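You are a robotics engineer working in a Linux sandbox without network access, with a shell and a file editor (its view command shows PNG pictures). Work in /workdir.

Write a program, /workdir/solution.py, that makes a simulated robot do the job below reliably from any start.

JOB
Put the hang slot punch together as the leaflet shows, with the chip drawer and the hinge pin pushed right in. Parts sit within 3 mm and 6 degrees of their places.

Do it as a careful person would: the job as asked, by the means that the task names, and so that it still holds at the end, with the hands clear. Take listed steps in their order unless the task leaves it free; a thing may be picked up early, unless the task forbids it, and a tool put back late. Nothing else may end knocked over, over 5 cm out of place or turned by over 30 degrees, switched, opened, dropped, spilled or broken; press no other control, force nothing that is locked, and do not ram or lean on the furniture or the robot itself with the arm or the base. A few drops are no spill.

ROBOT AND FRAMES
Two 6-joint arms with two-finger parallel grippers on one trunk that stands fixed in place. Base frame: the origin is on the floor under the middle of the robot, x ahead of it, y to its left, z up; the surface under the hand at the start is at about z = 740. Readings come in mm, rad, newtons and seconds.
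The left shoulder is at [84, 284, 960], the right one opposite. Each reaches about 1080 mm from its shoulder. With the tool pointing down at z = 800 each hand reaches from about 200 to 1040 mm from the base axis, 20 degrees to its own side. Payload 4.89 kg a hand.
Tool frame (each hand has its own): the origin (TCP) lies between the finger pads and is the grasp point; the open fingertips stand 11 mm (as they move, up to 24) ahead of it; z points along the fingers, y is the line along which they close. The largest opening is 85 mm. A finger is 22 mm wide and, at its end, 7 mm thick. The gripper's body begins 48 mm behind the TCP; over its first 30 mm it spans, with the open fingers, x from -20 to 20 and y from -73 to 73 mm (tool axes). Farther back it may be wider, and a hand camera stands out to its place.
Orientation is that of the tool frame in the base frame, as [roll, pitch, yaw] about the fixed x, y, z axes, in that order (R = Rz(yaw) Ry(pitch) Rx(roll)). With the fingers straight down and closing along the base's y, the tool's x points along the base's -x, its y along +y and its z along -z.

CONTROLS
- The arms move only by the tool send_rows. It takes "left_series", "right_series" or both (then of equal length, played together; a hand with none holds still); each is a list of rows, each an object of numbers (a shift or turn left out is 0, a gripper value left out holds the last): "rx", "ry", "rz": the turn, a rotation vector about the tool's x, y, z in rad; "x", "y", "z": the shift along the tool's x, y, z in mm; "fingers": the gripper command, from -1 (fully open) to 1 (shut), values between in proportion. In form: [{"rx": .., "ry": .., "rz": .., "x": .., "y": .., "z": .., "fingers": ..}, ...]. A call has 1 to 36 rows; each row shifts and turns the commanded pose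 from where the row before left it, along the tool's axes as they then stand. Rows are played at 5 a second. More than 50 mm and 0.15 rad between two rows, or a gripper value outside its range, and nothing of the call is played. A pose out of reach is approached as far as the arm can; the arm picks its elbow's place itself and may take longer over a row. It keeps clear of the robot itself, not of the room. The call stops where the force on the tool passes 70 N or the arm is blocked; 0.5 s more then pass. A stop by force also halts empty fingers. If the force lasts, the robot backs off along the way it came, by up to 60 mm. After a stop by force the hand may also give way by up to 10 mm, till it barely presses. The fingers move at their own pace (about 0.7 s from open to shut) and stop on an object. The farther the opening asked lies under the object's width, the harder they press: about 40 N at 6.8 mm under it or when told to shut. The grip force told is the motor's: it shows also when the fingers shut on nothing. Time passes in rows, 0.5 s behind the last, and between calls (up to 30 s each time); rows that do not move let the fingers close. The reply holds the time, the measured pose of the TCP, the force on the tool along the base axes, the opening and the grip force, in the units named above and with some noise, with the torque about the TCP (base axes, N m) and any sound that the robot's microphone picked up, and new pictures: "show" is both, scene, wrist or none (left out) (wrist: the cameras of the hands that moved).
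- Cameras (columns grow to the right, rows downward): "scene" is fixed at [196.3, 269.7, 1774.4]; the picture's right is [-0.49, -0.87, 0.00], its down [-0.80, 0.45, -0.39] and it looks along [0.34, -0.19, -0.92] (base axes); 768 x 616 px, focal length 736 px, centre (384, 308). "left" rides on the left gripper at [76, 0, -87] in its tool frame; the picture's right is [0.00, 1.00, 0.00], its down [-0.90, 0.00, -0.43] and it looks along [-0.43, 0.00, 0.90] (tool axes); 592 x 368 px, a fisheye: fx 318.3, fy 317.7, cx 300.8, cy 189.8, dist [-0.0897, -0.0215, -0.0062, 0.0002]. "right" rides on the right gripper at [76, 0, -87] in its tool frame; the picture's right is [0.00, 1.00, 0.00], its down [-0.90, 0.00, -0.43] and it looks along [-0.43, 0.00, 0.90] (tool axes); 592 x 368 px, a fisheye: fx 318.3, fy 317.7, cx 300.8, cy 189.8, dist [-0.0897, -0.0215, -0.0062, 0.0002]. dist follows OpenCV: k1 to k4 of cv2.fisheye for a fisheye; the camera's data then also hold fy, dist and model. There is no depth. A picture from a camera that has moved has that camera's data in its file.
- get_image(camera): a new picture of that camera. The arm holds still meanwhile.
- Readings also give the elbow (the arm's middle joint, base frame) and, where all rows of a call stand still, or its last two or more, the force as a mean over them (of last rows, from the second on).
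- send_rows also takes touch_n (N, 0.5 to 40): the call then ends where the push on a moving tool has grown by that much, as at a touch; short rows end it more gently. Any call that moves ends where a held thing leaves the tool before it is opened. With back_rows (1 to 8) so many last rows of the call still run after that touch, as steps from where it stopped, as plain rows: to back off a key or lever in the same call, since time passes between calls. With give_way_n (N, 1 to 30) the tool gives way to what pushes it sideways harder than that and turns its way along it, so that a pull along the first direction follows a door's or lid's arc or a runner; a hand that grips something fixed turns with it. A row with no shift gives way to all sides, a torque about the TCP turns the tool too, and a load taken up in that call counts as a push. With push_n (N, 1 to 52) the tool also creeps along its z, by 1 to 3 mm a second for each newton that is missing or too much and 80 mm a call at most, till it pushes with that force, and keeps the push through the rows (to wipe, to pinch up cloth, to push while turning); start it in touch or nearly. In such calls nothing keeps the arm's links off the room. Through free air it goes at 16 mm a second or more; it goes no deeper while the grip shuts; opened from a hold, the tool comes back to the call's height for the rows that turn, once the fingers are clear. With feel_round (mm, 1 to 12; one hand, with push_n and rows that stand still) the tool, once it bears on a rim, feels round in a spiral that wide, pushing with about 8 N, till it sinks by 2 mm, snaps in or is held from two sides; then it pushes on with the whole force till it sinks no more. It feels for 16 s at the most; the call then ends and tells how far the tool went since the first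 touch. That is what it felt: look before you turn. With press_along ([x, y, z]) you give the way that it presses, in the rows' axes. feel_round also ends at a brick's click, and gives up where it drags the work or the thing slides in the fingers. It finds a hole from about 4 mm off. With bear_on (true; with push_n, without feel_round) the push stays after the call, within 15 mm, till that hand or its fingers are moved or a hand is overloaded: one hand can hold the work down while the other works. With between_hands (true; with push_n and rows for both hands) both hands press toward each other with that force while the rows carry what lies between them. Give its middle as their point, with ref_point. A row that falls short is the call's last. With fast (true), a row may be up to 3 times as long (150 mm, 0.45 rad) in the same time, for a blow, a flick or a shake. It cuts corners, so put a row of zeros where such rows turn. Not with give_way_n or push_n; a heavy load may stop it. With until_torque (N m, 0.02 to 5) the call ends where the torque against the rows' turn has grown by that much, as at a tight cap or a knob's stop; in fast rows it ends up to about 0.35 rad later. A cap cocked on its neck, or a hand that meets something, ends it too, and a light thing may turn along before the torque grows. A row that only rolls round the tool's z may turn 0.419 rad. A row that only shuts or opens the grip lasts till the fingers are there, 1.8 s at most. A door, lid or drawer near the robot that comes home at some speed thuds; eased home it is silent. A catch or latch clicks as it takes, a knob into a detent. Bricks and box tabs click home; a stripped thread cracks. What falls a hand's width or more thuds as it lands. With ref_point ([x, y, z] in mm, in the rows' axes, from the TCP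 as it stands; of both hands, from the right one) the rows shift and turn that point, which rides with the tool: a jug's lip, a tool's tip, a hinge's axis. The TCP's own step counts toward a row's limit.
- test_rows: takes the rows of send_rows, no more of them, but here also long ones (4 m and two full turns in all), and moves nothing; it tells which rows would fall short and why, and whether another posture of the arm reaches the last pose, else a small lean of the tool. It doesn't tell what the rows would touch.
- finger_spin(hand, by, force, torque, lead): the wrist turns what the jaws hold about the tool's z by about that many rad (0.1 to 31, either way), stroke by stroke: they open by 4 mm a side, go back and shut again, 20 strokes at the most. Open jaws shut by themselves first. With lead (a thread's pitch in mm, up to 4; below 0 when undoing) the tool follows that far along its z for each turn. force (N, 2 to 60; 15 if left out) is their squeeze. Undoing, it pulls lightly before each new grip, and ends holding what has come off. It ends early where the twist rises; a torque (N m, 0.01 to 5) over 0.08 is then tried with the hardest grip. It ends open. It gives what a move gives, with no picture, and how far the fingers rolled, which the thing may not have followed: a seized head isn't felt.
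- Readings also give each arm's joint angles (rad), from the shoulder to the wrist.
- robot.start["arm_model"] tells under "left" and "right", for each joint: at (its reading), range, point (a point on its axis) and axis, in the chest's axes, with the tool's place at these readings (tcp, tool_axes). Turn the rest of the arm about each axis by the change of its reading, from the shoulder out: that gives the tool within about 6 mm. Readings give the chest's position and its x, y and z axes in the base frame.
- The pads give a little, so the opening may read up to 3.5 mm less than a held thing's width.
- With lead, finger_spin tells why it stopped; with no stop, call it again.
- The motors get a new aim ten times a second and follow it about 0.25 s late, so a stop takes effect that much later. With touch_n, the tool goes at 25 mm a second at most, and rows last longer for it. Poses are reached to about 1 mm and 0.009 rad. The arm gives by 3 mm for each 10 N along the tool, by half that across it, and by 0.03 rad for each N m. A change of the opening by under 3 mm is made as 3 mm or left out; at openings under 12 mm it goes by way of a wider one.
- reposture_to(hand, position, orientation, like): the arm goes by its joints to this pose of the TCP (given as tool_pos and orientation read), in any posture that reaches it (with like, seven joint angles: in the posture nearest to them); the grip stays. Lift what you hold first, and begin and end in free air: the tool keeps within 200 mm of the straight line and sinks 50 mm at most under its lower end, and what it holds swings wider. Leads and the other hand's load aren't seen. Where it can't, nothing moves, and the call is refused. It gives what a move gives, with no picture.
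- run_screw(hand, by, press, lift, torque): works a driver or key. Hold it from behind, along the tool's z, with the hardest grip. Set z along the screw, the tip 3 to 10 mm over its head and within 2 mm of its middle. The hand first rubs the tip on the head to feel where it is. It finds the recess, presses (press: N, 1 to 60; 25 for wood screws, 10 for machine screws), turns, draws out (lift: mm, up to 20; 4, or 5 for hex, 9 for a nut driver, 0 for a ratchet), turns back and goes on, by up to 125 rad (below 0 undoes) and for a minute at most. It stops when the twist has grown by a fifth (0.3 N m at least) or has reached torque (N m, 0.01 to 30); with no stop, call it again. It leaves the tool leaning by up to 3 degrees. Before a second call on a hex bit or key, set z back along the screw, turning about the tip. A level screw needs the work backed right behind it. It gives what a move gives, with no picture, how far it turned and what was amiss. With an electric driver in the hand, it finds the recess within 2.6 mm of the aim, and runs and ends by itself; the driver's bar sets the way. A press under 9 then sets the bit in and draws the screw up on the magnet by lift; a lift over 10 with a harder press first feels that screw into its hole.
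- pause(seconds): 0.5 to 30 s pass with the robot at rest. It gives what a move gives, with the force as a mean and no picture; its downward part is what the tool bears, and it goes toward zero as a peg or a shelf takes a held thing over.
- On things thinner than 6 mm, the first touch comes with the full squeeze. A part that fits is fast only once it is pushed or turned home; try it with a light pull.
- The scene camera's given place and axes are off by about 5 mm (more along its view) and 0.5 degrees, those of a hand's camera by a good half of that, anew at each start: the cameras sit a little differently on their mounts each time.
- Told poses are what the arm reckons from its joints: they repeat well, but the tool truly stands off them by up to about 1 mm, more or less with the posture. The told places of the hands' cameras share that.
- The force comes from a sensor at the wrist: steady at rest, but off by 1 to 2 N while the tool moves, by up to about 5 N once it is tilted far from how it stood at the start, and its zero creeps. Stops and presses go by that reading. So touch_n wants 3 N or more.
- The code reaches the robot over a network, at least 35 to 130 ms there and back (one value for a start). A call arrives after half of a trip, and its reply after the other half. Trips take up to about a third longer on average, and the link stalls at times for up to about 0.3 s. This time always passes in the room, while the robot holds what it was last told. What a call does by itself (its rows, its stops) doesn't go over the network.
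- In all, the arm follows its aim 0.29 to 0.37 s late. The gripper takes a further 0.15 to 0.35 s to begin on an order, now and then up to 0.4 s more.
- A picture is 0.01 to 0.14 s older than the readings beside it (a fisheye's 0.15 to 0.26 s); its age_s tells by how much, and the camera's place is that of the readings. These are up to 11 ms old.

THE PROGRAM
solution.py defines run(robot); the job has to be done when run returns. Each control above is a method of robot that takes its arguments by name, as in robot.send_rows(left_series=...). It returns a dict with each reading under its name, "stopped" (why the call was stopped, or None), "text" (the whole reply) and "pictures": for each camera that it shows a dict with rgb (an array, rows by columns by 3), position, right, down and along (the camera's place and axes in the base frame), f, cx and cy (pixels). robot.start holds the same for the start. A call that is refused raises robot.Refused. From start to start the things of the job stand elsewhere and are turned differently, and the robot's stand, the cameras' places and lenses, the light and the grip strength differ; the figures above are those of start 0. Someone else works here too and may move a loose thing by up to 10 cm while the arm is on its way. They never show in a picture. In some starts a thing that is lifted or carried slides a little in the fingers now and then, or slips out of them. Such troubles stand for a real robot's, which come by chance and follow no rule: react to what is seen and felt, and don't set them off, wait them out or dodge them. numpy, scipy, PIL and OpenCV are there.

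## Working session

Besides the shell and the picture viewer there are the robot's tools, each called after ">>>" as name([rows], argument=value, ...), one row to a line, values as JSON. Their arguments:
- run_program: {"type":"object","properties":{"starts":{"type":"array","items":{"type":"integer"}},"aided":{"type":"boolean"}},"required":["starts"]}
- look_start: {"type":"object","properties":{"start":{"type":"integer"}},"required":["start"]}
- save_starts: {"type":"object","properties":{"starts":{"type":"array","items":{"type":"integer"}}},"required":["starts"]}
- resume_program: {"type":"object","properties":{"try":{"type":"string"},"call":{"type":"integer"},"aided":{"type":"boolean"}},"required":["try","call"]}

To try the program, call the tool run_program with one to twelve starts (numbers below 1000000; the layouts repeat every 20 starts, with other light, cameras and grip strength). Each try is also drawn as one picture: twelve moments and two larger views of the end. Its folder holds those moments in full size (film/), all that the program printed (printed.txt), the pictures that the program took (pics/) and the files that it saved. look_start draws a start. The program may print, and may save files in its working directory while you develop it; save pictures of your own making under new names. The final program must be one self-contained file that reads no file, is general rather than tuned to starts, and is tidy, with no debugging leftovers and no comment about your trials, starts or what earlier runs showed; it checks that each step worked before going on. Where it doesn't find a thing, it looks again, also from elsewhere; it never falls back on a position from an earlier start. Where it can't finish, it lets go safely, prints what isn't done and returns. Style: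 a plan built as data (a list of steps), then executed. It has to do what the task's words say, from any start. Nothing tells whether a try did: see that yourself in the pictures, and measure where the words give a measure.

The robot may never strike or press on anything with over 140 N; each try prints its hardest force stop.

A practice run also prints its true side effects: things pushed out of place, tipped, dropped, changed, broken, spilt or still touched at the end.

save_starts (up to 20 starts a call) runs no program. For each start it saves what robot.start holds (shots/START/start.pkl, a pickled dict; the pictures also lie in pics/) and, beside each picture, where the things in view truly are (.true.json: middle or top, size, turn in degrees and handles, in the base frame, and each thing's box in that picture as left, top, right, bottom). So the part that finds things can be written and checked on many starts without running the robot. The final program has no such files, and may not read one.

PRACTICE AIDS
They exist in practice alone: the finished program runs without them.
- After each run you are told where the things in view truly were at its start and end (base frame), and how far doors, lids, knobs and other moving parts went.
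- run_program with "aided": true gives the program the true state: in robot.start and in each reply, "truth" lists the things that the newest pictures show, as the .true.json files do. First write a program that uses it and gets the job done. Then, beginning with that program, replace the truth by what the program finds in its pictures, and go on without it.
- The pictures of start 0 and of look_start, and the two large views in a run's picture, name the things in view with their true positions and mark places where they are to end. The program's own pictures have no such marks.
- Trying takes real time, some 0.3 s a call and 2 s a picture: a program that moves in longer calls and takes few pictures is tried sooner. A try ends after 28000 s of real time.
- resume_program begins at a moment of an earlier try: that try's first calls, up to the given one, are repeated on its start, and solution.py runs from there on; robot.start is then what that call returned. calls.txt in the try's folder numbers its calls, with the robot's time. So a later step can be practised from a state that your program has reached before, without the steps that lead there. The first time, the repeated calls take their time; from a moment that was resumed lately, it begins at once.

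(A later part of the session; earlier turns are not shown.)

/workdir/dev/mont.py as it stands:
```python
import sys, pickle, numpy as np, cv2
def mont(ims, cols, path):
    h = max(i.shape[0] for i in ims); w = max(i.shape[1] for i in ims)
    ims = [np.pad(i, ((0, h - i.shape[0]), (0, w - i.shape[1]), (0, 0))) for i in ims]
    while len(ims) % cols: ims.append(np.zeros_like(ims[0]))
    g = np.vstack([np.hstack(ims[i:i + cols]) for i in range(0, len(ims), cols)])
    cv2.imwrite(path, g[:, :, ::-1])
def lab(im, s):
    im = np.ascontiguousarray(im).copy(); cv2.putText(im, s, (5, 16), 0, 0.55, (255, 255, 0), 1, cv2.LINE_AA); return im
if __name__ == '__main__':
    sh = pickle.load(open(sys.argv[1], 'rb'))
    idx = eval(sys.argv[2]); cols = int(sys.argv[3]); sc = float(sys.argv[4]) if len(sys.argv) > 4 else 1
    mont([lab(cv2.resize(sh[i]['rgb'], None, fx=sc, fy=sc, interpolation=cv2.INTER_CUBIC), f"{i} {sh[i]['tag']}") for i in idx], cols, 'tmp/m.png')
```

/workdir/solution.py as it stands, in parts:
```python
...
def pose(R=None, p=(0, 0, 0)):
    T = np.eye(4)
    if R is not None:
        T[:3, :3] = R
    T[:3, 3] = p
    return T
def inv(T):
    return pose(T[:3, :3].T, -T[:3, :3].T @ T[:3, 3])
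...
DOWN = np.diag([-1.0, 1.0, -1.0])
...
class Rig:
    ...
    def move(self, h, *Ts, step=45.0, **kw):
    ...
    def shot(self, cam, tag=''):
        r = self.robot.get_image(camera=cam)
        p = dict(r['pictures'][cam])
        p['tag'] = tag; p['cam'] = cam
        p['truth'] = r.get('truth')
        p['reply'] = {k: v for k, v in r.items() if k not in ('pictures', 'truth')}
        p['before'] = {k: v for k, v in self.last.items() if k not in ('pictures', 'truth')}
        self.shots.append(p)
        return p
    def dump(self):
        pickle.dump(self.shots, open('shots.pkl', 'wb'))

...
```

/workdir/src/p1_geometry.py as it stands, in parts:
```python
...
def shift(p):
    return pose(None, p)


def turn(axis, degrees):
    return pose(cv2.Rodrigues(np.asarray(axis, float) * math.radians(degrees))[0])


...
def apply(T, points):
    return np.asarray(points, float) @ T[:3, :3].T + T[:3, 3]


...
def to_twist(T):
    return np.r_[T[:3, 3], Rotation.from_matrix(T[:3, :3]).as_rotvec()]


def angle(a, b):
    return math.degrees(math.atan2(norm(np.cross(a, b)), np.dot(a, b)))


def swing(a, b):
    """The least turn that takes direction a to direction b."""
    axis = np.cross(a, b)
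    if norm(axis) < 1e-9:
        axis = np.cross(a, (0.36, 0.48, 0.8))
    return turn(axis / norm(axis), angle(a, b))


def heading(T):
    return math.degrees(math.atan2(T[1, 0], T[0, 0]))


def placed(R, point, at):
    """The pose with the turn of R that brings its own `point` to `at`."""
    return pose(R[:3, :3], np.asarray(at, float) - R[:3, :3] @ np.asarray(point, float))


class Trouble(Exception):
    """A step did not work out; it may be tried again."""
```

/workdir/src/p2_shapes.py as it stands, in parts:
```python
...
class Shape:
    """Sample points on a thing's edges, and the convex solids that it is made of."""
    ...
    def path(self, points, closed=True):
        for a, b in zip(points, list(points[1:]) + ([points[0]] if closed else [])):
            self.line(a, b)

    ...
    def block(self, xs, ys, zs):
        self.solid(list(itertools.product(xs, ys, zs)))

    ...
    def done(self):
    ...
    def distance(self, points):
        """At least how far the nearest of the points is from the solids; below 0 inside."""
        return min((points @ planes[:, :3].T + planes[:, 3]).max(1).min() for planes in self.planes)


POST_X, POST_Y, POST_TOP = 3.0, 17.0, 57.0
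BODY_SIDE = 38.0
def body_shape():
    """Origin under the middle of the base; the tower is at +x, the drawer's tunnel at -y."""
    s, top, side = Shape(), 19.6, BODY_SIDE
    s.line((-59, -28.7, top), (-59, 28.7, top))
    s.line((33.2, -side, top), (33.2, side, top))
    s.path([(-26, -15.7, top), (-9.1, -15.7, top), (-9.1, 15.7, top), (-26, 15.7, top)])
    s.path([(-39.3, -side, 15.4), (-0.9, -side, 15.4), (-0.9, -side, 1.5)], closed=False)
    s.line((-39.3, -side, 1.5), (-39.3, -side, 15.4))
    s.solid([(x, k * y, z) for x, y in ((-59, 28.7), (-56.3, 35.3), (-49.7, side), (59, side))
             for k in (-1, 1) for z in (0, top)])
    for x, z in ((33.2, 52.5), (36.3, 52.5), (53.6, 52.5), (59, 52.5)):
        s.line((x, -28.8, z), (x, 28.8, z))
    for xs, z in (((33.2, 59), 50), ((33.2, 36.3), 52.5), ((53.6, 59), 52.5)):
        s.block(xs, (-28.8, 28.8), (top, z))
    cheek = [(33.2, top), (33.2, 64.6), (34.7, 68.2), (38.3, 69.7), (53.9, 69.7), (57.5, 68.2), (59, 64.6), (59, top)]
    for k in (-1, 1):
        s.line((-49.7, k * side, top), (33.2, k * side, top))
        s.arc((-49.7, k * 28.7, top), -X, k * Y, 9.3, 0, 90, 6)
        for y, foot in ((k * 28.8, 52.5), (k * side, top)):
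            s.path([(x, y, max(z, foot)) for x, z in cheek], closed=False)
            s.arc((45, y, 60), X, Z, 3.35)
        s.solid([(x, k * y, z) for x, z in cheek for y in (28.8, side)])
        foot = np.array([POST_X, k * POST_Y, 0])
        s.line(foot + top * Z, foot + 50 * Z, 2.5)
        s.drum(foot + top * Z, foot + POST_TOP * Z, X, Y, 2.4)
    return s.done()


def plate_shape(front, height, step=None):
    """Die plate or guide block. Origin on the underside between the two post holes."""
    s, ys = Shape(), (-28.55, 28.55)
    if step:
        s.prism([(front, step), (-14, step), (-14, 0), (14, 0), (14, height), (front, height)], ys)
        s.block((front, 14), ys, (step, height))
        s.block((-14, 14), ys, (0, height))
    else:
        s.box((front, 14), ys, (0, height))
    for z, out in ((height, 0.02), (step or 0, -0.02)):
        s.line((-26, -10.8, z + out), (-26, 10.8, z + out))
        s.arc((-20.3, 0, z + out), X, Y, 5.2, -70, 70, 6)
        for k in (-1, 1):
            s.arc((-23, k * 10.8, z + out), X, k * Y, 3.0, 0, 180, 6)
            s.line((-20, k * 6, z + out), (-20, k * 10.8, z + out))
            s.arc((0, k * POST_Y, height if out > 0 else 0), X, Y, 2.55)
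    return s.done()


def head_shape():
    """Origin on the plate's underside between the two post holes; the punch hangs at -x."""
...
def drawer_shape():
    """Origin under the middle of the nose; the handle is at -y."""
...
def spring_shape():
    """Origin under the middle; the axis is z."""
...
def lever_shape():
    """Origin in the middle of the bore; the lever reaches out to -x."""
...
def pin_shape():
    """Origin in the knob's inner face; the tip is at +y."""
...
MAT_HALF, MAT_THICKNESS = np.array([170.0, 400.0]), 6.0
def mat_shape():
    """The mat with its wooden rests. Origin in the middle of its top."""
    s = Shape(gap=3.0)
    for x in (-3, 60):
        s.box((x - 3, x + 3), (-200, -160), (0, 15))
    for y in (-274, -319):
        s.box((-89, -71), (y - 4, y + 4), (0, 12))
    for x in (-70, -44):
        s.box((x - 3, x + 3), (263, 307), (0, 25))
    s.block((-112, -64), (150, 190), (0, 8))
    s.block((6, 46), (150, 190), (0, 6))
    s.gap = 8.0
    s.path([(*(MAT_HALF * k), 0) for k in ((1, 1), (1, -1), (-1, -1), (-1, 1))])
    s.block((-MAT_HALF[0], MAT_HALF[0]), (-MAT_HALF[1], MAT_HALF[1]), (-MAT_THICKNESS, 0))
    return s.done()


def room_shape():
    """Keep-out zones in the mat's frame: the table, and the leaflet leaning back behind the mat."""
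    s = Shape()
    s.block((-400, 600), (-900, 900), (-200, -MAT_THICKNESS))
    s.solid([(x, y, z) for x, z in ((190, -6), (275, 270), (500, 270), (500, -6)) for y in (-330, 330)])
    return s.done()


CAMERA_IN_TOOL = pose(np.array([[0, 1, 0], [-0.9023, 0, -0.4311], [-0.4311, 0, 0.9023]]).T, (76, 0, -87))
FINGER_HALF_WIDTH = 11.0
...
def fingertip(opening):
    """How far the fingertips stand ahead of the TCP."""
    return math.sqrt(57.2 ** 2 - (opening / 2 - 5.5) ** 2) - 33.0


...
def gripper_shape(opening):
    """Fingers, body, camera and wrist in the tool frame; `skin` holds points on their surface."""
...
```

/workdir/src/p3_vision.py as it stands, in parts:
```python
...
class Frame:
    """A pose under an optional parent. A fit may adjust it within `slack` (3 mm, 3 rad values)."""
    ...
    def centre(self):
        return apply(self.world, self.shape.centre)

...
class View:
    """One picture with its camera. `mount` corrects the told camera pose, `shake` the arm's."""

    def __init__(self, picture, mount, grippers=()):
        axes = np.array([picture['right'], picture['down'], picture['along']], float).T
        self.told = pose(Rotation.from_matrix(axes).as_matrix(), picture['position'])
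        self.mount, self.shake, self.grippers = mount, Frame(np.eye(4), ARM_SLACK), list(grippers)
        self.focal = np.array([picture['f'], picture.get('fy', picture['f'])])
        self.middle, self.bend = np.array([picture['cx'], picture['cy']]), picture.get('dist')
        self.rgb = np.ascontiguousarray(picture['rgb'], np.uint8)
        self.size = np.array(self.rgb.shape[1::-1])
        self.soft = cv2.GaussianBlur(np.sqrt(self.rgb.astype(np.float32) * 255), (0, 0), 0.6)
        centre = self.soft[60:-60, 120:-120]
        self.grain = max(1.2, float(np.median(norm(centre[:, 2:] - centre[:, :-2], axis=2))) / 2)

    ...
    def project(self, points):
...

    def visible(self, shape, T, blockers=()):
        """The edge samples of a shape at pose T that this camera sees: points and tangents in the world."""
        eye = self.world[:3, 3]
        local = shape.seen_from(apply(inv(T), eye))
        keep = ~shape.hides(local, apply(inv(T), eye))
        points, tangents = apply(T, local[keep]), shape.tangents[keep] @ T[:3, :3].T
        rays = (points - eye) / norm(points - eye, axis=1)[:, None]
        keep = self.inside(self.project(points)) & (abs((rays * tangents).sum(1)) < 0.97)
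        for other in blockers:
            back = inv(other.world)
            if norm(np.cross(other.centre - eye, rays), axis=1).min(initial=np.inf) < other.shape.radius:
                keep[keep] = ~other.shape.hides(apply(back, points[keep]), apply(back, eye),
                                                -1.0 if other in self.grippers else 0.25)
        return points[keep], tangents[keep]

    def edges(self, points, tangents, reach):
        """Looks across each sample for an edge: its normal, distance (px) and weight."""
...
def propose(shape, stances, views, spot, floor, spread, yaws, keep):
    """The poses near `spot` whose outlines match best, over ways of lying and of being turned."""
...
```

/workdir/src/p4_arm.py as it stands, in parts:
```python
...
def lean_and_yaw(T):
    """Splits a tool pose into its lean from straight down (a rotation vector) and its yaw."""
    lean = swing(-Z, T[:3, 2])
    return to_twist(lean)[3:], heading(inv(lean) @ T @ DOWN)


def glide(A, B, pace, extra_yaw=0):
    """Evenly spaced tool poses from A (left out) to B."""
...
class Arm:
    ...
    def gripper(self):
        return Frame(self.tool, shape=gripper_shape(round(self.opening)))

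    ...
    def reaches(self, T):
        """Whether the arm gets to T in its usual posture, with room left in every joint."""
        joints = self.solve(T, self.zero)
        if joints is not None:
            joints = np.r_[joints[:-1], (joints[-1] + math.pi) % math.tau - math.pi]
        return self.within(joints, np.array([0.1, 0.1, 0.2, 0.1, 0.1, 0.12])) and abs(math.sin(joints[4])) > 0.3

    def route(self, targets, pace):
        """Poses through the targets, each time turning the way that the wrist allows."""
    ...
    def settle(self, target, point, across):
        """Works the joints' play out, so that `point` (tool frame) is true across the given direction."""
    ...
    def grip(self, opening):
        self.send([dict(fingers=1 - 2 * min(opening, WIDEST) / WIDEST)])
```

```bash
cd /workdir && python3 - <<'EOF'
s=open('src/p2_shapes.py').read()
s=s.replace("""    s.block((-MAT_HALF[0], MAT_HALF[0]), (-MAT_HALF[1], MAT_HALF[1]), (-MAT_THICKNESS, 0))
    return s.done()""","    return s.done()")
s=s.replace('''    """Keep-out zones in the mat's frame: the table, and the leaflet leaning back behind the mat."""
    s = Shape()
''','''    """Keep-out zones in the mat's frame: mat, table, and the leaflet leaning back behind the mat."""
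    s = Shape()
    s.block((-MAT_HALF[0], MAT_HALF[0]), (-MAT_HALF[1], MAT_HALF[1]), (-20, 0))
''')
open('src/p2_shapes.py','w').write(s)
EOF
cat > src/p5_parts.py <<'EOF'
# ------------------------------------------------------------------------------------- parts

@dataclass(frozen=True, eq=False)
class Hold:
    """Where the fingers take a part: they close along `across` and reach `depth` past `point`."""
    point: tuple
    across: np.ndarray
    width: float
    depth: float
    cost: float = 0.0


@dataclass(frozen=True, eq=False)
class Kind:
    name: str
    shape: Shape
    stances: tuple              # the ways it may lie, the usual one first
    holds: tuple = ()
    camera_side: np.ndarray = None   # the side of the body from which the hand camera sees it go in best
    lean: float = 0.0           # how far the hand should lean back from the body as it goes in
    axis: np.ndarray = None     # it is round about this axis


LEVEL = np.eye(4)
BODY = Kind('slot punch body', body_shape(), (LEVEL,))
DRAWER = Kind('chip drawer', drawer_shape(), (LEVEL,),
              (Hold((0, -81, 9), X, 21.8, 6.5), Hold((0, -55, 6), X, 37, 3.5, 30)), Y, 12)
DIE = Kind('die plate', plate_shape(-40, 3.8), (LEVEL,),
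           (Hold((-13, 0, 2), Y, 57, 3.5), Hold((-24, 0, 2), Y, 57, 3.5, 15), Hold((-2, 0, 2), Y, 57, 3.5, 15)), -X)
GUIDE = Kind('guide block', plate_shape(-32.1, 9.9, step=2), (LEVEL,),
             (Hold((-9, 0, 5), Y, 57, 3.5), Hold((-19, 0, 5), Y, 57, 3.5, 15), Hold((1, 0, 5), Y, 57, 3.5, 15)), -X)
SPRING = Kind('return spring', spring_shape(), (LEVEL, turn(Y, 90)), (Hold((0, 0, 9), Y, 11.6, 4.5),), -X, axis=Z)
HEAD = Kind('punch head', head_shape(), (turn(Y, 33), LEVEL),
            (Hold((-7, 0, 4), Y, 57, 6), Hold((-16, 0, 4), Y, 57, 6, 12), Hold((3, 0, 4), Y, 57, 6, 12)), -X)
LEVER = Kind('slot punch lever', lever_shape(), (turn(Y, -8),),
             (Hold((-40, 0, 8), Y, 55.4, 6.5), Hold((-28, 0, 8), Y, 55.4, 6.5, 10), Hold((-55, 0, 8), Y, 55.4, 6.5, 10),
              Hold((-70, 0, 8), Y, 55.4, 6.5, 30)), -X)
PIN = Kind('hinge pin', pin_shape(), (turn(X, -3),),
           (Hold((0, -8, 0), X, 13.3, 5), Hold((0, -13, 0), X, 13.3, 5, 12)), Y, 10, axis=Y)

LYING_SLACK = (20, 20, 20, 0.3, 0.3, 0.3)
BODY_SLACK = (10, 10, 0.7, 0.003, 0.003, 0.2)
GRIP_SLACK = (4, 0.7, 4, 0.01, 0.15, 0.01)
SEAT_SLACK = (5, 5, 5, 0.1, 0.1, 0.1)


class Part(Frame):
    """A part and what is known of its pose: lying loose, in a hand, or seated in the body."""

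    def __init__(self, kind):
        super().__init__(None, shape=kind.shape)
        self.kind, self.name, self.score = kind, kind.name, 0.0

    def put(self, T, slack=LYING_SLACK, parent=None):
        self.T, self.prior, self.slack, self.parent = T, T, slack, parent

    def spun(self, T, like):
        """Pose T of this part, turned about its own axis (if it is round) to be nearest to `like`."""
        axis = self.kind.axis
        if axis is None:
            return T
        return placed(swing(like[:3, :3] @ axis, T[:3, :3] @ axis) @ like, (0, 0, 0), T[:3, 3])


@dataclass(frozen=True, eq=False)
class Grasp:
    pick: np.ndarray            # the tool's pose in the world
    in_hand: np.ndarray         # the part's pose in the tool frame
    hold: Hold
    opening: float


EOF
cat > src/p7_job.py <<'EOF'
# --------------------------------------------------------------------------------- the bench

TRAVEL_HEIGHT = 84.0    # above the mat: clear of the finished punch
GOOD_FIT = 0.4
NUDGES = ((0, 0), (0, 0), (0.8, 0), (-0.8, 0), (0, 0.8), (0, -0.8), (1.6, 0), (-1.6, 0), (0, 1.6), (0, -1.6))


class Bench:
    """The robot, what it knows of the things on the table, and its skills."""

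    def __init__(self, robot):
        self.robot, self.readings = robot, dict(robot.start)
        self.left, self.right = self.arms = [Arm(robot, self.readings, name) for name in ('left', 'right')]
        self.body, self.parts = Part(BODY), []
        self.mat = Frame(None, shape=mat_shape())
        self.room = Frame(np.eye(4), parent=self.mat, shape=room_shape())
        self.floor = 740 + MAT_THICKNESS

    def known(self, but=None):
        return [t for t in (self.body, self.mat, *self.parts) if t.T is not None and t is not but]

    def other(self, arm):
        return self.right if arm is self.left else self.left

    # ---- moving about

    def clearance(self, tool, opening, things):
        skin = apply(tool, gripper_shape(round(opening)).skin)
        return min(t.shape.distance(apply(inv(t.world), skin)) for t in things)

    def travel(self, arm, target, load=None, opening=None):
        """Up, across above everything on the mat, and down to the target."""
        points = gripper_shape(0 if load is None else round(arm.opening)).skin
        if load is not None:
            points = np.vstack([points, apply(load.parent.T @ load.T, load.shape.corners)])
        hang = max(-(points @ T[2, :3]).min() for T in [arm.aim, *glide(arm.aim, target, 100)])
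        height = self.floor + TRAVEL_HEIGHT + hang
        start, end = (shift(max(0, height - T[2, 3]) * Z) @ T for T in (arm.aim, target))
        if start[2, 3] > end[2, 3] + 100:
            end = shift((start[2, 3] - end[2, 3]) * Z) @ end
        arm.go(start, end, target, pace=45 if load is None else 28, opening=opening)

    def park(self, arm):
        spot = (430, self.mat.T[1, 3] + arm.side * 370, self.floor + 300)
        if norm(arm.aim[:3, 3] - spot) > 5:
            self.travel(arm, shift(spot) @ DOWN)

    # ---- looking

    def picture(self, arm, steady=False):
        view = View(self.robot.get_image(camera=arm.name)['pictures'][arm.name], arm.mount,
                    [a.gripper for a in self.arms])
        if steady:
            view.shake.slack = None
        return view

    def look(self, arm, target, yaw, lean=0, distance=200):
        """A picture with the target in its middle, from as near the asked pose as is free."""
        for more, share in itertools.product((0, 40, 90), (1, 0.5, 0)):
            R = turn(Z, yaw * share) @ DOWN @ turn(Y, lean * share)
            tool = placed(R, apply(CAMERA_IN_TOOL, (distance + more) * Z), target)
            if self.clearance(tool, WIDEST, [self.room, self.body]) > 12 and arm.reaches(tool):
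                self.travel(arm, tool, opening=WIDEST)
                return self.picture(arm)
        raise Trouble(f'the {arm.name} camera cannot get a view')

    def identify(self, part, views, spot, spread=25):
        """Looks for the part near the spot in these views; True if it is there."""
        yaws = range(0, 360, 10) if part.kind is not SPRING else range(0, 180, 20)
        best = (0.0, None)
        for T in propose(part.shape, part.kind.stances, views, spot, self.floor, spread, yaws, 5):
            part.put(T)
            for view in views:
                view.shake.T = np.eye(4)
            score = fit([part], views, blockers=[self.body] if part is not self.body else [])
            best = max(best, (score, part.T), key=lambda b: b[0])
        part.score = best[0]
        part.put(best[1] if best[0] > GOOD_FIT else None)
        return part.T is not None

    def level_body(self, T):
        self.body.put(placed(turn(Z, heading(T)), (0, 0, 0), (*T[:2, 3], self.floor)), BODY_SLACK)

    def calibrate(self, arm):
        """Finds how the hand camera sits on its mount, from four views of the body."""
        body, views = self.body, []
        for yaw, lean in ((0, 0), (0, 28), (-85 * arm.side, -18), (60 * arm.side, 5)):
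            views.append(self.look(arm, body.centre, yaw, lean, 190))
        arm.mount.slack = (2.5, 2.5, 3.5, 0.005, 0.005, 0.005)
        body.put(body.T, (10, 10, 1.0, 0.003, 0.003, 0.2))
        fit([body], views[:1], (14, 12, 9, 6, 4))
        fit([body], views, (12, 10, 8) + ROUGH)
        arm.mount.slack = None
        print('mount', arm.name, to_twist(arm.mount.T).round(4), 'body', to_twist(body.T).round(3), body.score)
        self.level_body(body.T)

    def survey(self):
        truth = self.robot.start['truth']
        where = {t['name']: np.array(t['centre']) for t in truth}
        self.mat.T = shift((*where['grey work mat'][:2], self.floor))
        self.level_body(shift(where[BODY.name]))
        for arm in self.arms:
            self.park(self.other(arm))
            self.calibrate(arm)
        self.truth = truth

    def locate(self, part, arm):
        same = [t for t in self.truth if t['name'] == part.name]
        spot = np.array(same[[p for p in self.parts if p.kind is part.kind].index(part)]['centre'])
        views = [self.look(arm, spot, yaw) for yaw in (-40, 40)]
        if not self.identify(part, views, spot):
            raise Trouble(f'the {part.name} is not to be seen')
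        print('found', part.name, part.centre.round(1), to_twist(part.T)[3:].round(3), round(part.score, 2))

    # ---- taking a part

    def grasps(self, part, seat):
        """Ways to take the part and bring it to its seat: cost, pick pose, part in hand, hold, place pose."""
        kind, goal = part.kind, self.body.T @ seat
        lying = part.spun(part.T, LEVEL if kind.axis is Z else turn(Z, heading(part.T @ turn(Z, 90)) - 90))
        spins = range(0, 360, 15) if kind.axis is Z else (0,)
        for hold, spin, flip, lean, less in itertools.product(kind.holds, spins, (1, -1), range(-60, 61, 6),
                                                             (0, 1.2, 2.4, 3.6)):
            z = turn(hold.across, lean)[:3, :3] @ -Z
            y = flip * hold.across
            tool = pose(np.array([np.cross(y, z), y, z]).T, hold.point + z * (hold.depth - less - fingertip(hold.width)))
            pick, place = lying @ turn(Z, spin) @ tool, goal @ tool
            back = -(self.body.T @ turn(X, kind.lean))[:3, 2]
            cost = hold.cost + 6 * less + angle(pick[:3, 2], -Z) ** 2 / 90 + angle(place[:3, 2], back) ** 2 / 45
            cost += 40 * (place[:3, 0] @ self.body.T[:3, :3] @ kind.camera_side < 0)
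            cost += abs(lean_and_yaw(pick)[1]) / 30
            if angle(pick[:3, 2], -Z) < 60:
                yield cost, pick, inv(tool), hold, place

    def choose_grasp(self, part, seat, arm):
        best, near = (math.inf, None), self.known(but=part)
        for cost, pick, in_hand, hold, place in sorted(self.grasps(part, seat), key=lambda g: g[0]):
            if cost >= best[0]:
                break
            if self.clearance(pick, hold.width, [self.room]) < 1.2:
                continue
            for gap in (7, 4):
                opening = hold.width + 2 * gap
                room = min(self.clearance(pick @ shift(-back * Z), width, near)
                           for back, width in ((0, hold.width), (0, opening), (20, opening)))
                total = cost + (7 - gap) * 4 + 8 * max(0, 6 - room)
                if room > 0.5 and total < best[0] and arm.reaches(pick) and arm.reaches(place):
                    best = (total, Grasp(pick, in_hand, hold, opening))
        if best[1] is None:
            raise Trouble(f'the fingers cannot get at the {part.name}')
        return best[1]

    def fetch(self, part, seat, arm):
        """Finds the part, takes it and lifts it."""
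        self.park(self.other(arm))
        self.locate(part, arm)
        grasp = self.choose_grasp(part, seat, arm)
        self.travel(arm, grasp.pick @ shift(-42 * Z), opening=grasp.opening)
        before = part.T
        part.put(before, (3, 3, 0.5, 0.01, 0.01, 0.05))
        if fit([part], [self.picture(arm, steady=True)], blockers=self.known()) < GOOD_FIT:
            raise Trouble(f'the {part.name} has moved')
        pick = part.spun(part.T, before) @ inv(before) @ grasp.pick
        print('pick', pick[:3, 3].round(1), np.round(lean_and_yaw(pick)[0], 2), round(lean_and_yaw(pick)[1]), grasp.hold.point,
              'moved', (pick - grasp.pick)[:3, 3].round(1), round(part.score, 2))
        if not arm.move(pick, pace=5, touch_n=8):
            arm.go(pick @ shift(-42 * Z))
            raise Trouble(f'the fingers met something by the {part.name}')
        arm.grip(0)
        print('grip', arm.opening, arm.readings[arm.name + '_grip_force'], arm.force)
        if abs(arm.opening - grasp.hold.width + 1) > 3.5:
            arm.grip(grasp.opening)
            arm.go(pick @ shift(-42 * Z))
            raise Trouble(f'the fingers missed the {part.name}')
        contact = shift(apply(grasp.in_hand, grasp.hold.point))
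        part.put(inv(contact) @ grasp.in_hand, None, Frame(contact, GRIP_SLACK, Frame(arm.tool)))
        return grasp

    # ---- fitting a part

    def measure(self, part, arm, more_views=()):
        """Measures the held part and the body in one picture; gives the part's pose in the tool frame."""
        part.parent.parent.T = arm.tool
        self.level_body(self.body.T)
        views = [self.picture(arm, steady=True), *more_views]
        fit([part, self.body], views, blockers=self.known())
        print('  measure', part.name, round(part.score, 2), 'slip', to_twist(inv(part.parent.prior) @ part.parent.T).round(3),
              'body', round(self.body.score, 2), to_twist(self.body.T).round(3))
        return part.parent.T @ part.T

    def aim_at(self, part, arm, goal, in_hand):
        """The tool pose that brings the held part to `goal` (body frame)."""
        return part.spun(self.body.T @ goal, arm.aim @ in_hand) @ inv(in_hand)

    def thread(self, part, arm, seat, way, start, end, lead, force, more_views=()):
        """Lines the held part up `start` before its seat and brings it along `way` to `end` before it."""
        across = [a for a in (X, Y, Z) if abs(a @ way) < 0.5]
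        for nudge in NUDGES:
            goal = shift(nudge[0] * across[0] + nudge[1] * across[1]) @ seat
            for _ in range(3):
                in_hand = self.measure(part, arm, more_views)
                more_views = ()
                ready = self.aim_at(part, arm, shift(-start * way) @ goal, in_hand)
                off = norm(to_twist(inv(arm.tool @ in_hand) @ ready @ in_hand) * (1, 1, 1, 60, 60, 60))
                direction = self.body.T[:3, :3] @ way
                arm.settle(ready, apply(in_hand, lead), direction)
                if off < 6:
                    break
            print('  ready', to_twist(inv(ready @ in_hand) @ arm.tool @ in_hand).round(3))
            ready = arm.aim
            arm.move(shift((start - end) * direction) @ ready, pace=2, touch_n=force)
            left = start - (arm.tool[:3, 3] - ready[:3, 3]) @ direction
            print('  went', nudge, 'left', round(left, 1), 'force', arm.force, bool(arm.readings['stopped']))
            if left < end + 2.5:
                return
            arm.go(ready, pace=5)
        raise Trouble(f'the {part.name} does not go in')

    def release(self, part, arm, seat):
        arm.grip(arm.opening + 10)
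        arm.go(arm.aim @ shift(-45 * Z), pace=15)
        part.put(seat, SEAT_SLACK, self.body)

    def inspect(self, part, arm, seat, yaw=0):
        views = [self.look(arm, apply(self.body.T @ seat, part.shape.centre), yaw, -10, 210)]
        self.level_body(self.body.T)
        part.put(seat, SEAT_SLACK, self.body)
        fit([part, self.body], views, blockers=self.known())
        print('  inspect', part.name, round(part.score, 2), to_twist(inv(seat) @ part.T).round(3), round(self.body.score, 2))

    def lower_in(self, step, part):
        arm = self.left if part.kind is not LEVER else self.right
        grasp = self.fetch(part, step.seat, arm)
        self.travel(arm, self.body.T @ shift((step.start + 6) * Z) @ step.seat @ inv(grasp.in_hand), part)
        self.thread(part, arm, step.seat, -Z, step.start, step.end, step.lead, 8)
        self.release(part, arm, step.seat)
        self.inspect(part, arm, step.seat)

    def back_body(self, seat, height):
        """Sets the left fingertips against the body's far side, in line with the push."""
        R = self.body.T @ turn(X, -22) @ turn(Z, -90) @ DOWN
        at = apply(self.body.T, (seat[0, 3], BODY_SIDE + 1.2, height))
        tool = placed(R, (-FINGER_HALF_WIDTH, 0, fingertip(12)), at)
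        self.travel(self.left, shift(self.body.T[:3, 1] * 12) @ tool, opening=12)
        self.left.move(tool, pace=3, touch_n=4)

    def slide_in(self, step, part):
        arm, seat = self.right, step.seat
        grasp = self.fetch(part, seat, arm)
        self.travel(arm, self.body.T @ shift(-(step.start + 14) * Y) @ seat @ inv(grasp.in_hand), part)
        views = []
        if part.kind is PIN:
            views = [self.look(self.left, apply(self.body.T, (20, 0, 50)), -20, -10, 240)]
        height = 60 if part.kind is PIN else 8
        self.back_body(seat, height)
        self.thread(part, arm, seat, Y, step.start, max(step.end, grasp.hold.point[1] + 83 if part.kind is DRAWER else 0),
                    step.lead, 10, views)
        self.release(part, arm, seat)
        butt = part.shape.corners[:, 1].min()
        R = self.body.T @ turn(X, 15) @ turn(Z, 90) @ DOWN
        home = placed(R, (-FINGER_HALF_WIDTH, 0, fingertip(0)), apply(self.body.T, (seat[0, 3], seat[1, 3] + butt, height)))
        way = self.body.T[:3, 1]
        self.travel(arm, shift(-(step.end + 22) * way) @ home, opening=0)
        for force in (6, 8, 8, 8):
            arm.move(shift(14 * way) @ home, pace=1.5, touch_n=force)
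            print('  push', (arm.tool[:3, 3] - home[:3, 3]) @ way, arm.force, self.left.force, arm.readings['text'][-300:])
        arm.go(shift(-20 * way) @ home, pace=5)
        self.left.go(shift(15 * way) @ self.left.aim, pace=5)
        self.park(self.left)
        self.inspect(part, arm, seat, 60)


# ---------------------------------------------------------------------------------- the plan

@dataclass(frozen=True, eq=False)
class Step:
    """One picture of the leaflet. The part is lined up `start` before its seat and let go `end` before it."""
    kind: Kind
    skill: object
    seat: np.ndarray
    start: float
    end: float
    lead: tuple = (0, 0, 0)     # the point of the part that goes in first


PLAN = [
    Step(DRAWER, Bench.slide_in, shift((-20.1, 30, 2.0)), 71, 6),
    Step(DIE, Bench.lower_in, shift((POST_X, 0, 20)), 40, 1.5),
    Step(GUIDE, Bench.lower_in, shift((POST_X, 0, 24)), 36, 0),
    Step(SPRING, Bench.lower_in, shift((POST_X, -POST_Y, 34)), 27, 0.5),
    Step(SPRING, Bench.lower_in, shift((POST_X, POST_Y, 34)), 27, 0.5),
    Step(HEAD, Bench.lower_in, shift((POST_X, 0, 50)), 11, 0),
    Step(LEVER, Bench.lower_in, shift((45, 0, 60)), 23, 0),
    Step(PIN, Bench.slide_in, shift((45, -BODY_SIDE, 60)), 80, 7, (0, 76, 0)),
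]


def run(robot):
    bench = Bench(robot)
    bench.parts = [Part(step.kind) for step in PLAN]
    bench.survey()
    for step, part in zip(PLAN, bench.parts):
        print('==', part.name, bench.readings['t'])
        step.skill(bench, step, part)
    for arm in bench.arms:
        bench.park(arm)
EOF
cat > dev/hook.py <<'EOF'


# ---- development logging (left out of the final build)
import pickle as _pickle, traceback as _traceback, time as _time
np.set_printoptions(suppress=True, linewidth=200)
_LOG = dict(views=[], fits=[], calls=[])
_fit, _run, _view_init = fit, run, View.__init__
_NCALL = [0]

def _init(self, picture, mount, grippers=()):
    _view_init(self, picture, mount, grippers)
    self.index = len(_LOG['views'])
    _LOG['views'].append(dict(picture={k: (v if k != 'rgb' else cv2.imencode('.png', v)[1]) for k, v in picture.items()},
                              mount=mount.T, grippers=[(g.T, g.opening) for g in grippers], truth=_LOG.get('truth'), call=_NCALL[0]))
View.__init__ = _init
_gr = Arm.gripper.fget
def _gripper(self):
    g = _gr(self); g.opening = round(self.opening); return g
Arm.gripper = property(_gripper)

def fit(things, views, reaches=ROUGH, blockers=()):
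    before = [t.world for t in things]
    out = _fit(things, views, reaches, blockers)
    _LOG['fits'].append(dict(things=[(getattr(t, 'name', 'mat'), t.world, b, t.score) for t, b in zip(things, before)],
                             views=[(v.index, v.world) for v in views],
                             blockers=[(getattr(t, 'name', 'mat'), t.world) for t in blockers if t not in things]))
    return out

class _Proxy:
    def __init__(self, robot):
        self._r = robot; self.start = robot.start; self.Refused = robot.Refused
    def __getattr__(self, name):
        f = getattr(self._r, name)
        def call(**kw):
            _NCALL[0] += 1
            r = f(**kw)
            if r.get('truth'): _LOG['truth'] = r['truth']
            _LOG['calls'].append((name, {k: v for k, v in kw.items()}, {k: v for k, v in r.items() if k != 'pictures'}))
            for line in r['text'].split('\n'):
                if any(w in line for w in ('sound', 'heard', 'click', 'thud', 'left the')):
                    print('   !!', _NCALL[0], line[:200])
            return r
        return call

def run(robot):
    t0 = _time.process_time()
    try:
        _run(_Proxy(robot))
    except Exception:
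        print(_traceback.format_exc()[-1500:])
    finally:
        print('cpu', round(_time.process_time() - t0), 'pictures', len(_LOG['views']))
        _pickle.dump(_LOG, open('log.pkl', 'wb'))
EOF
cat > dev/build.py <<'EOF'
import sys, glob
src = ''.join(open(f).read() for f in sorted(glob.glob('/workdir/src/p*.py')))
open('/workdir/dev/sol.py', 'w').write(src)
extra = ''.join(open(a).read() for a in sys.argv[1:] if a.endswith('.py'))
open('/workdir/solution.py', 'w').write(src if '--final' in sys.argv else src + '\n\n' + extra + open('/workdir/dev/hook.py').read())
compile(open('/workdir/solution.py').read(), 'solution.py', 'exec')
EOF
cat > dev/show.py <<'EOF'
"""show.py RUN 'fit indices or name' [cols] : overlays of logged fits"""
import sys, pickle, glob; sys.path.insert(0, '/workdir/dev')
from sol import *
from mont import mont, lab
np.set_printoptions(suppress=True, linewidth=200)
KINDS = {k.name: k for k in (BODY, DRAWER, DIE, GUIDE, SPRING, HEAD, LEVER, PIN)}
SH = {n: k.shape for n, k in KINDS.items()}; SH['mat'] = mat_shape()
def load(run):
    return pickle.load(open(glob.glob(f'/workdir/runs/{int(run):03d}_*/log.pkl')[0], 'rb'))
def getview(L, i, world=None):
    d = L['views'][i]; p = dict(d['picture']); p['rgb'] = cv2.imdecode(p['rgb'], 1)
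    v = View(p, Frame(d['mount']), [Frame(T, shape=gripper_shape(o)) for T, o in d['grippers']])
    if world is not None: v.mount.T = inv(v.told) @ world
    return v
def overlay(v, things, blockers=(), size=(560, 420), whole=False, label='', first_only=False, gam=0.65):
    P = []
    for t in things:
        pts, tan = v.visible(t.shape, t.world, [o for o in (*things, *blockers, *v.grippers) if o is not t])
        if len(pts):
            n, off, w = v.edges(pts, tan, 2); P.append(np.c_[v.project(pts), off, w])
    box = (P[0] if first_only else np.vstack(P))[:, :2] if P else None
    if whole or not P: lo, hi = np.zeros(2, int), v.size
    else: lo, hi = np.maximum(box.min(0) - 20, 0).astype(int), np.minimum(box.max(0) + 20, v.size).astype(int)
    im = v.rgb[lo[1]:hi[1], lo[0]:hi[0]]; sc = min(size[0] / im.shape[1], size[1] / im.shape[0])
    im = (255 * (cv2.resize(im, None, fx=sc, fy=sc, interpolation=cv2.INTER_CUBIC) / 255.) ** gam).astype(np.uint8)
    for x, y, off, w in (np.vstack(P) if P else []):
        c = (0, 0, 255) if w == 0 else ((0, 255, 0) if abs(off) < 0.7 else (255, 0, 0))
        cv2.circle(im, tuple(int(round(a * 8)) for a in (np.array([x, y]) - lo + 0.5) * sc - 0.5), 6, c, -1, cv2.LINE_AA, 3)
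    return lab(im, label)
def fit_images(L, k, **kw):
    f = L['fits'][k]
    things = [Frame(T, shape=SH[n]) for n, T, _, _ in f['things']]; bl = [Frame(T, shape=SH[n]) for n, T in f['blockers']]
    return [overlay(getview(L, i, W), things, bl, label=f"f{k} v{i} " + ' '.join(f"{t[0].split()[-1]} {t[3]:.2f}" for t in f['things']), **kw) for i, W in f['views']]
if __name__ == '__main__':
    L = load(sys.argv[1])
    if len(sys.argv) == 2:
        last = None
        for k, f in enumerate(L['fits']):
            key = ([i for i, _ in f['views']], [t[0].split()[-1] for t in f['things']])
            if key != last: print(f"\nf{k}", *key, 'call', L['views'][key[0][0]]['call'], end=' ')
            print('/'.join(f'{t[3]:.2f}' for t in f['things']), end=' '); last = key
        print()
    else:
        ims = []
        for a in sys.argv[2].split(','):
            ims += [overlay(getview(L, int(a[1:])), [], label=a, size=(592, 420))] if a[0] == 'v' else fit_images(L, int(a), whole='w' in sys.argv[4:], first_only='f' in sys.argv[4:])
        mont(ims, int(sys.argv[3]) if len(sys.argv) > 3 else 3, '/workdir/tmp/m.png')
EOF
python3 dev/build.py && python3 -c "
import sys; sys.path.insert(0,'dev')
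from sol import *
import pickle,time
class R: start=pickle.load(open('shots/0/start.pkl','rb'))
b=Bench(R)
for a in b.arms:
    t=time.time(); print([a.reaches(shift((500,0,800))@turn(Z,y)@DOWN) for y in range(-180,180,20)], time.time()-t)
    t=time.time(); print(len(a.route([shift((500,0,800))@turn(Z,170)@DOWN],40)), time.time()-t)
print(to_twist(CAMERA_IN_TOOL), fingertip(85), fingertip(0))
"
```

```text
[True, True, True, True, True, True, True, True, True, True, True, True, True, True, True, True, False, False] 0.1322486400604248
27 0.17931413650512695
[True, False, False, True, True, True, True, True, True, True, True, True, True, True, True, True, True, True] 0.10649514198303223
24 0.0560762882232666
[ 76.           0.         -87.          -0.34953651  -0.34953651
   1.54238763] 10.621554305182663 23.93496289627315
```

>>> run_program(starts=[13], aided=true)

```text
start 13: the program ran to its end; ended at 46 s after 22 calls; force stops 0; side effects: none; picture: runs/005_start13/film.png
truly, at the start (base frame, mm): chip drawer middle [584.0, -304.0, 754.0], turned -6.0 degrees; die plate middle [444.0, 154.0, 756.0], turned -90.0 degrees; guide block middle [558.0, 154.0, 757.0], turned -90.0 degrees; return spring middle [650.0, 261.0, 754.0], turned -63.0 degrees; return spring middle [447.0, 213.0, 754.0], turned -101.0 degrees; punch head middle [544.0, 342.0, 754.0], turned -123.0 degrees; slot punch lever middle [412.0, -64.0, 753.0], turned 83.0 degrees; hinge pin middle [426.0, -421.0, 749.0], turned 169.0 degrees; punch leaflet middle [823.0, -100.0, 873.0], turned -90.0 degrees; slot punch body middle [574.0, -16.0, 781.0], turned -90.0 degrees; grey work mat middle [532.0, -16.0, 755.0], turned -90.0 degrees
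truly, at the end (base frame, mm): chip drawer middle [584.0, -304.0, 754.0], turned -6.0 degrees; die plate middle [444.0, 154.0, 756.0], turned -90.0 degrees; guide block middle [558.0, 154.0, 757.0], turned -90.0 degrees; return spring middle [650.0, 261.0, 754.0], turned -63.0 degrees; return spring middle [447.0, 213.0, 754.0], turned -101.0 degrees; punch head middle [544.0, 342.0, 754.0], turned -123.0 degrees; slot punch lever middle [412.0, -64.0, 753.0], turned 83.0 degrees; hinge pin middle [426.0, -421.0, 749.0], turned 169.0 degrees; slot punch body middle [574.0, -16.0, 781.0], turned -90.0 degrees; grey work mat middle [532.0, -16.0, 755.0], turned -90.0 degrees; punch leaflet middle [823.0, -100.0, 873.0], turned -90.0 degrees
mount left [0. 0. 0. 0. 0. 0.] body [574. -16. 746.   0.   0.   0.] 0.0
mount right [0. 0. 0. 0. 0. 0.] body [574. -16. 746.   0.   0.   0.] 0.0
== chip drawer 39.1
Traceback (most recent call last):
  File "solution.py", line 1097, in run
    _run(_Proxy(robot))
    ~~~~^^^^^^^^^^^^^^^
  File "solution.py", line 1045, in run
    step.skill(bench, step, part)
    ~~~~~~~~~~^^^^^^^^^^^^^^^^^^^
  File "solution.py", line 990, in slide_in
    grasp = self.fetch(part, seat, arm)
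  File "solution.py", line 897, in fetch
    self.locate(part, arm)
    ~~~~~~~~~~~^^^^^^^^^^^
  File "solution.py", line 853, in locate
    raise Trouble(f'the {part.name} is not to be seen')
<run_path>.Trouble: the chip drawer is not to be seen

cpu 2 pictures 10
```

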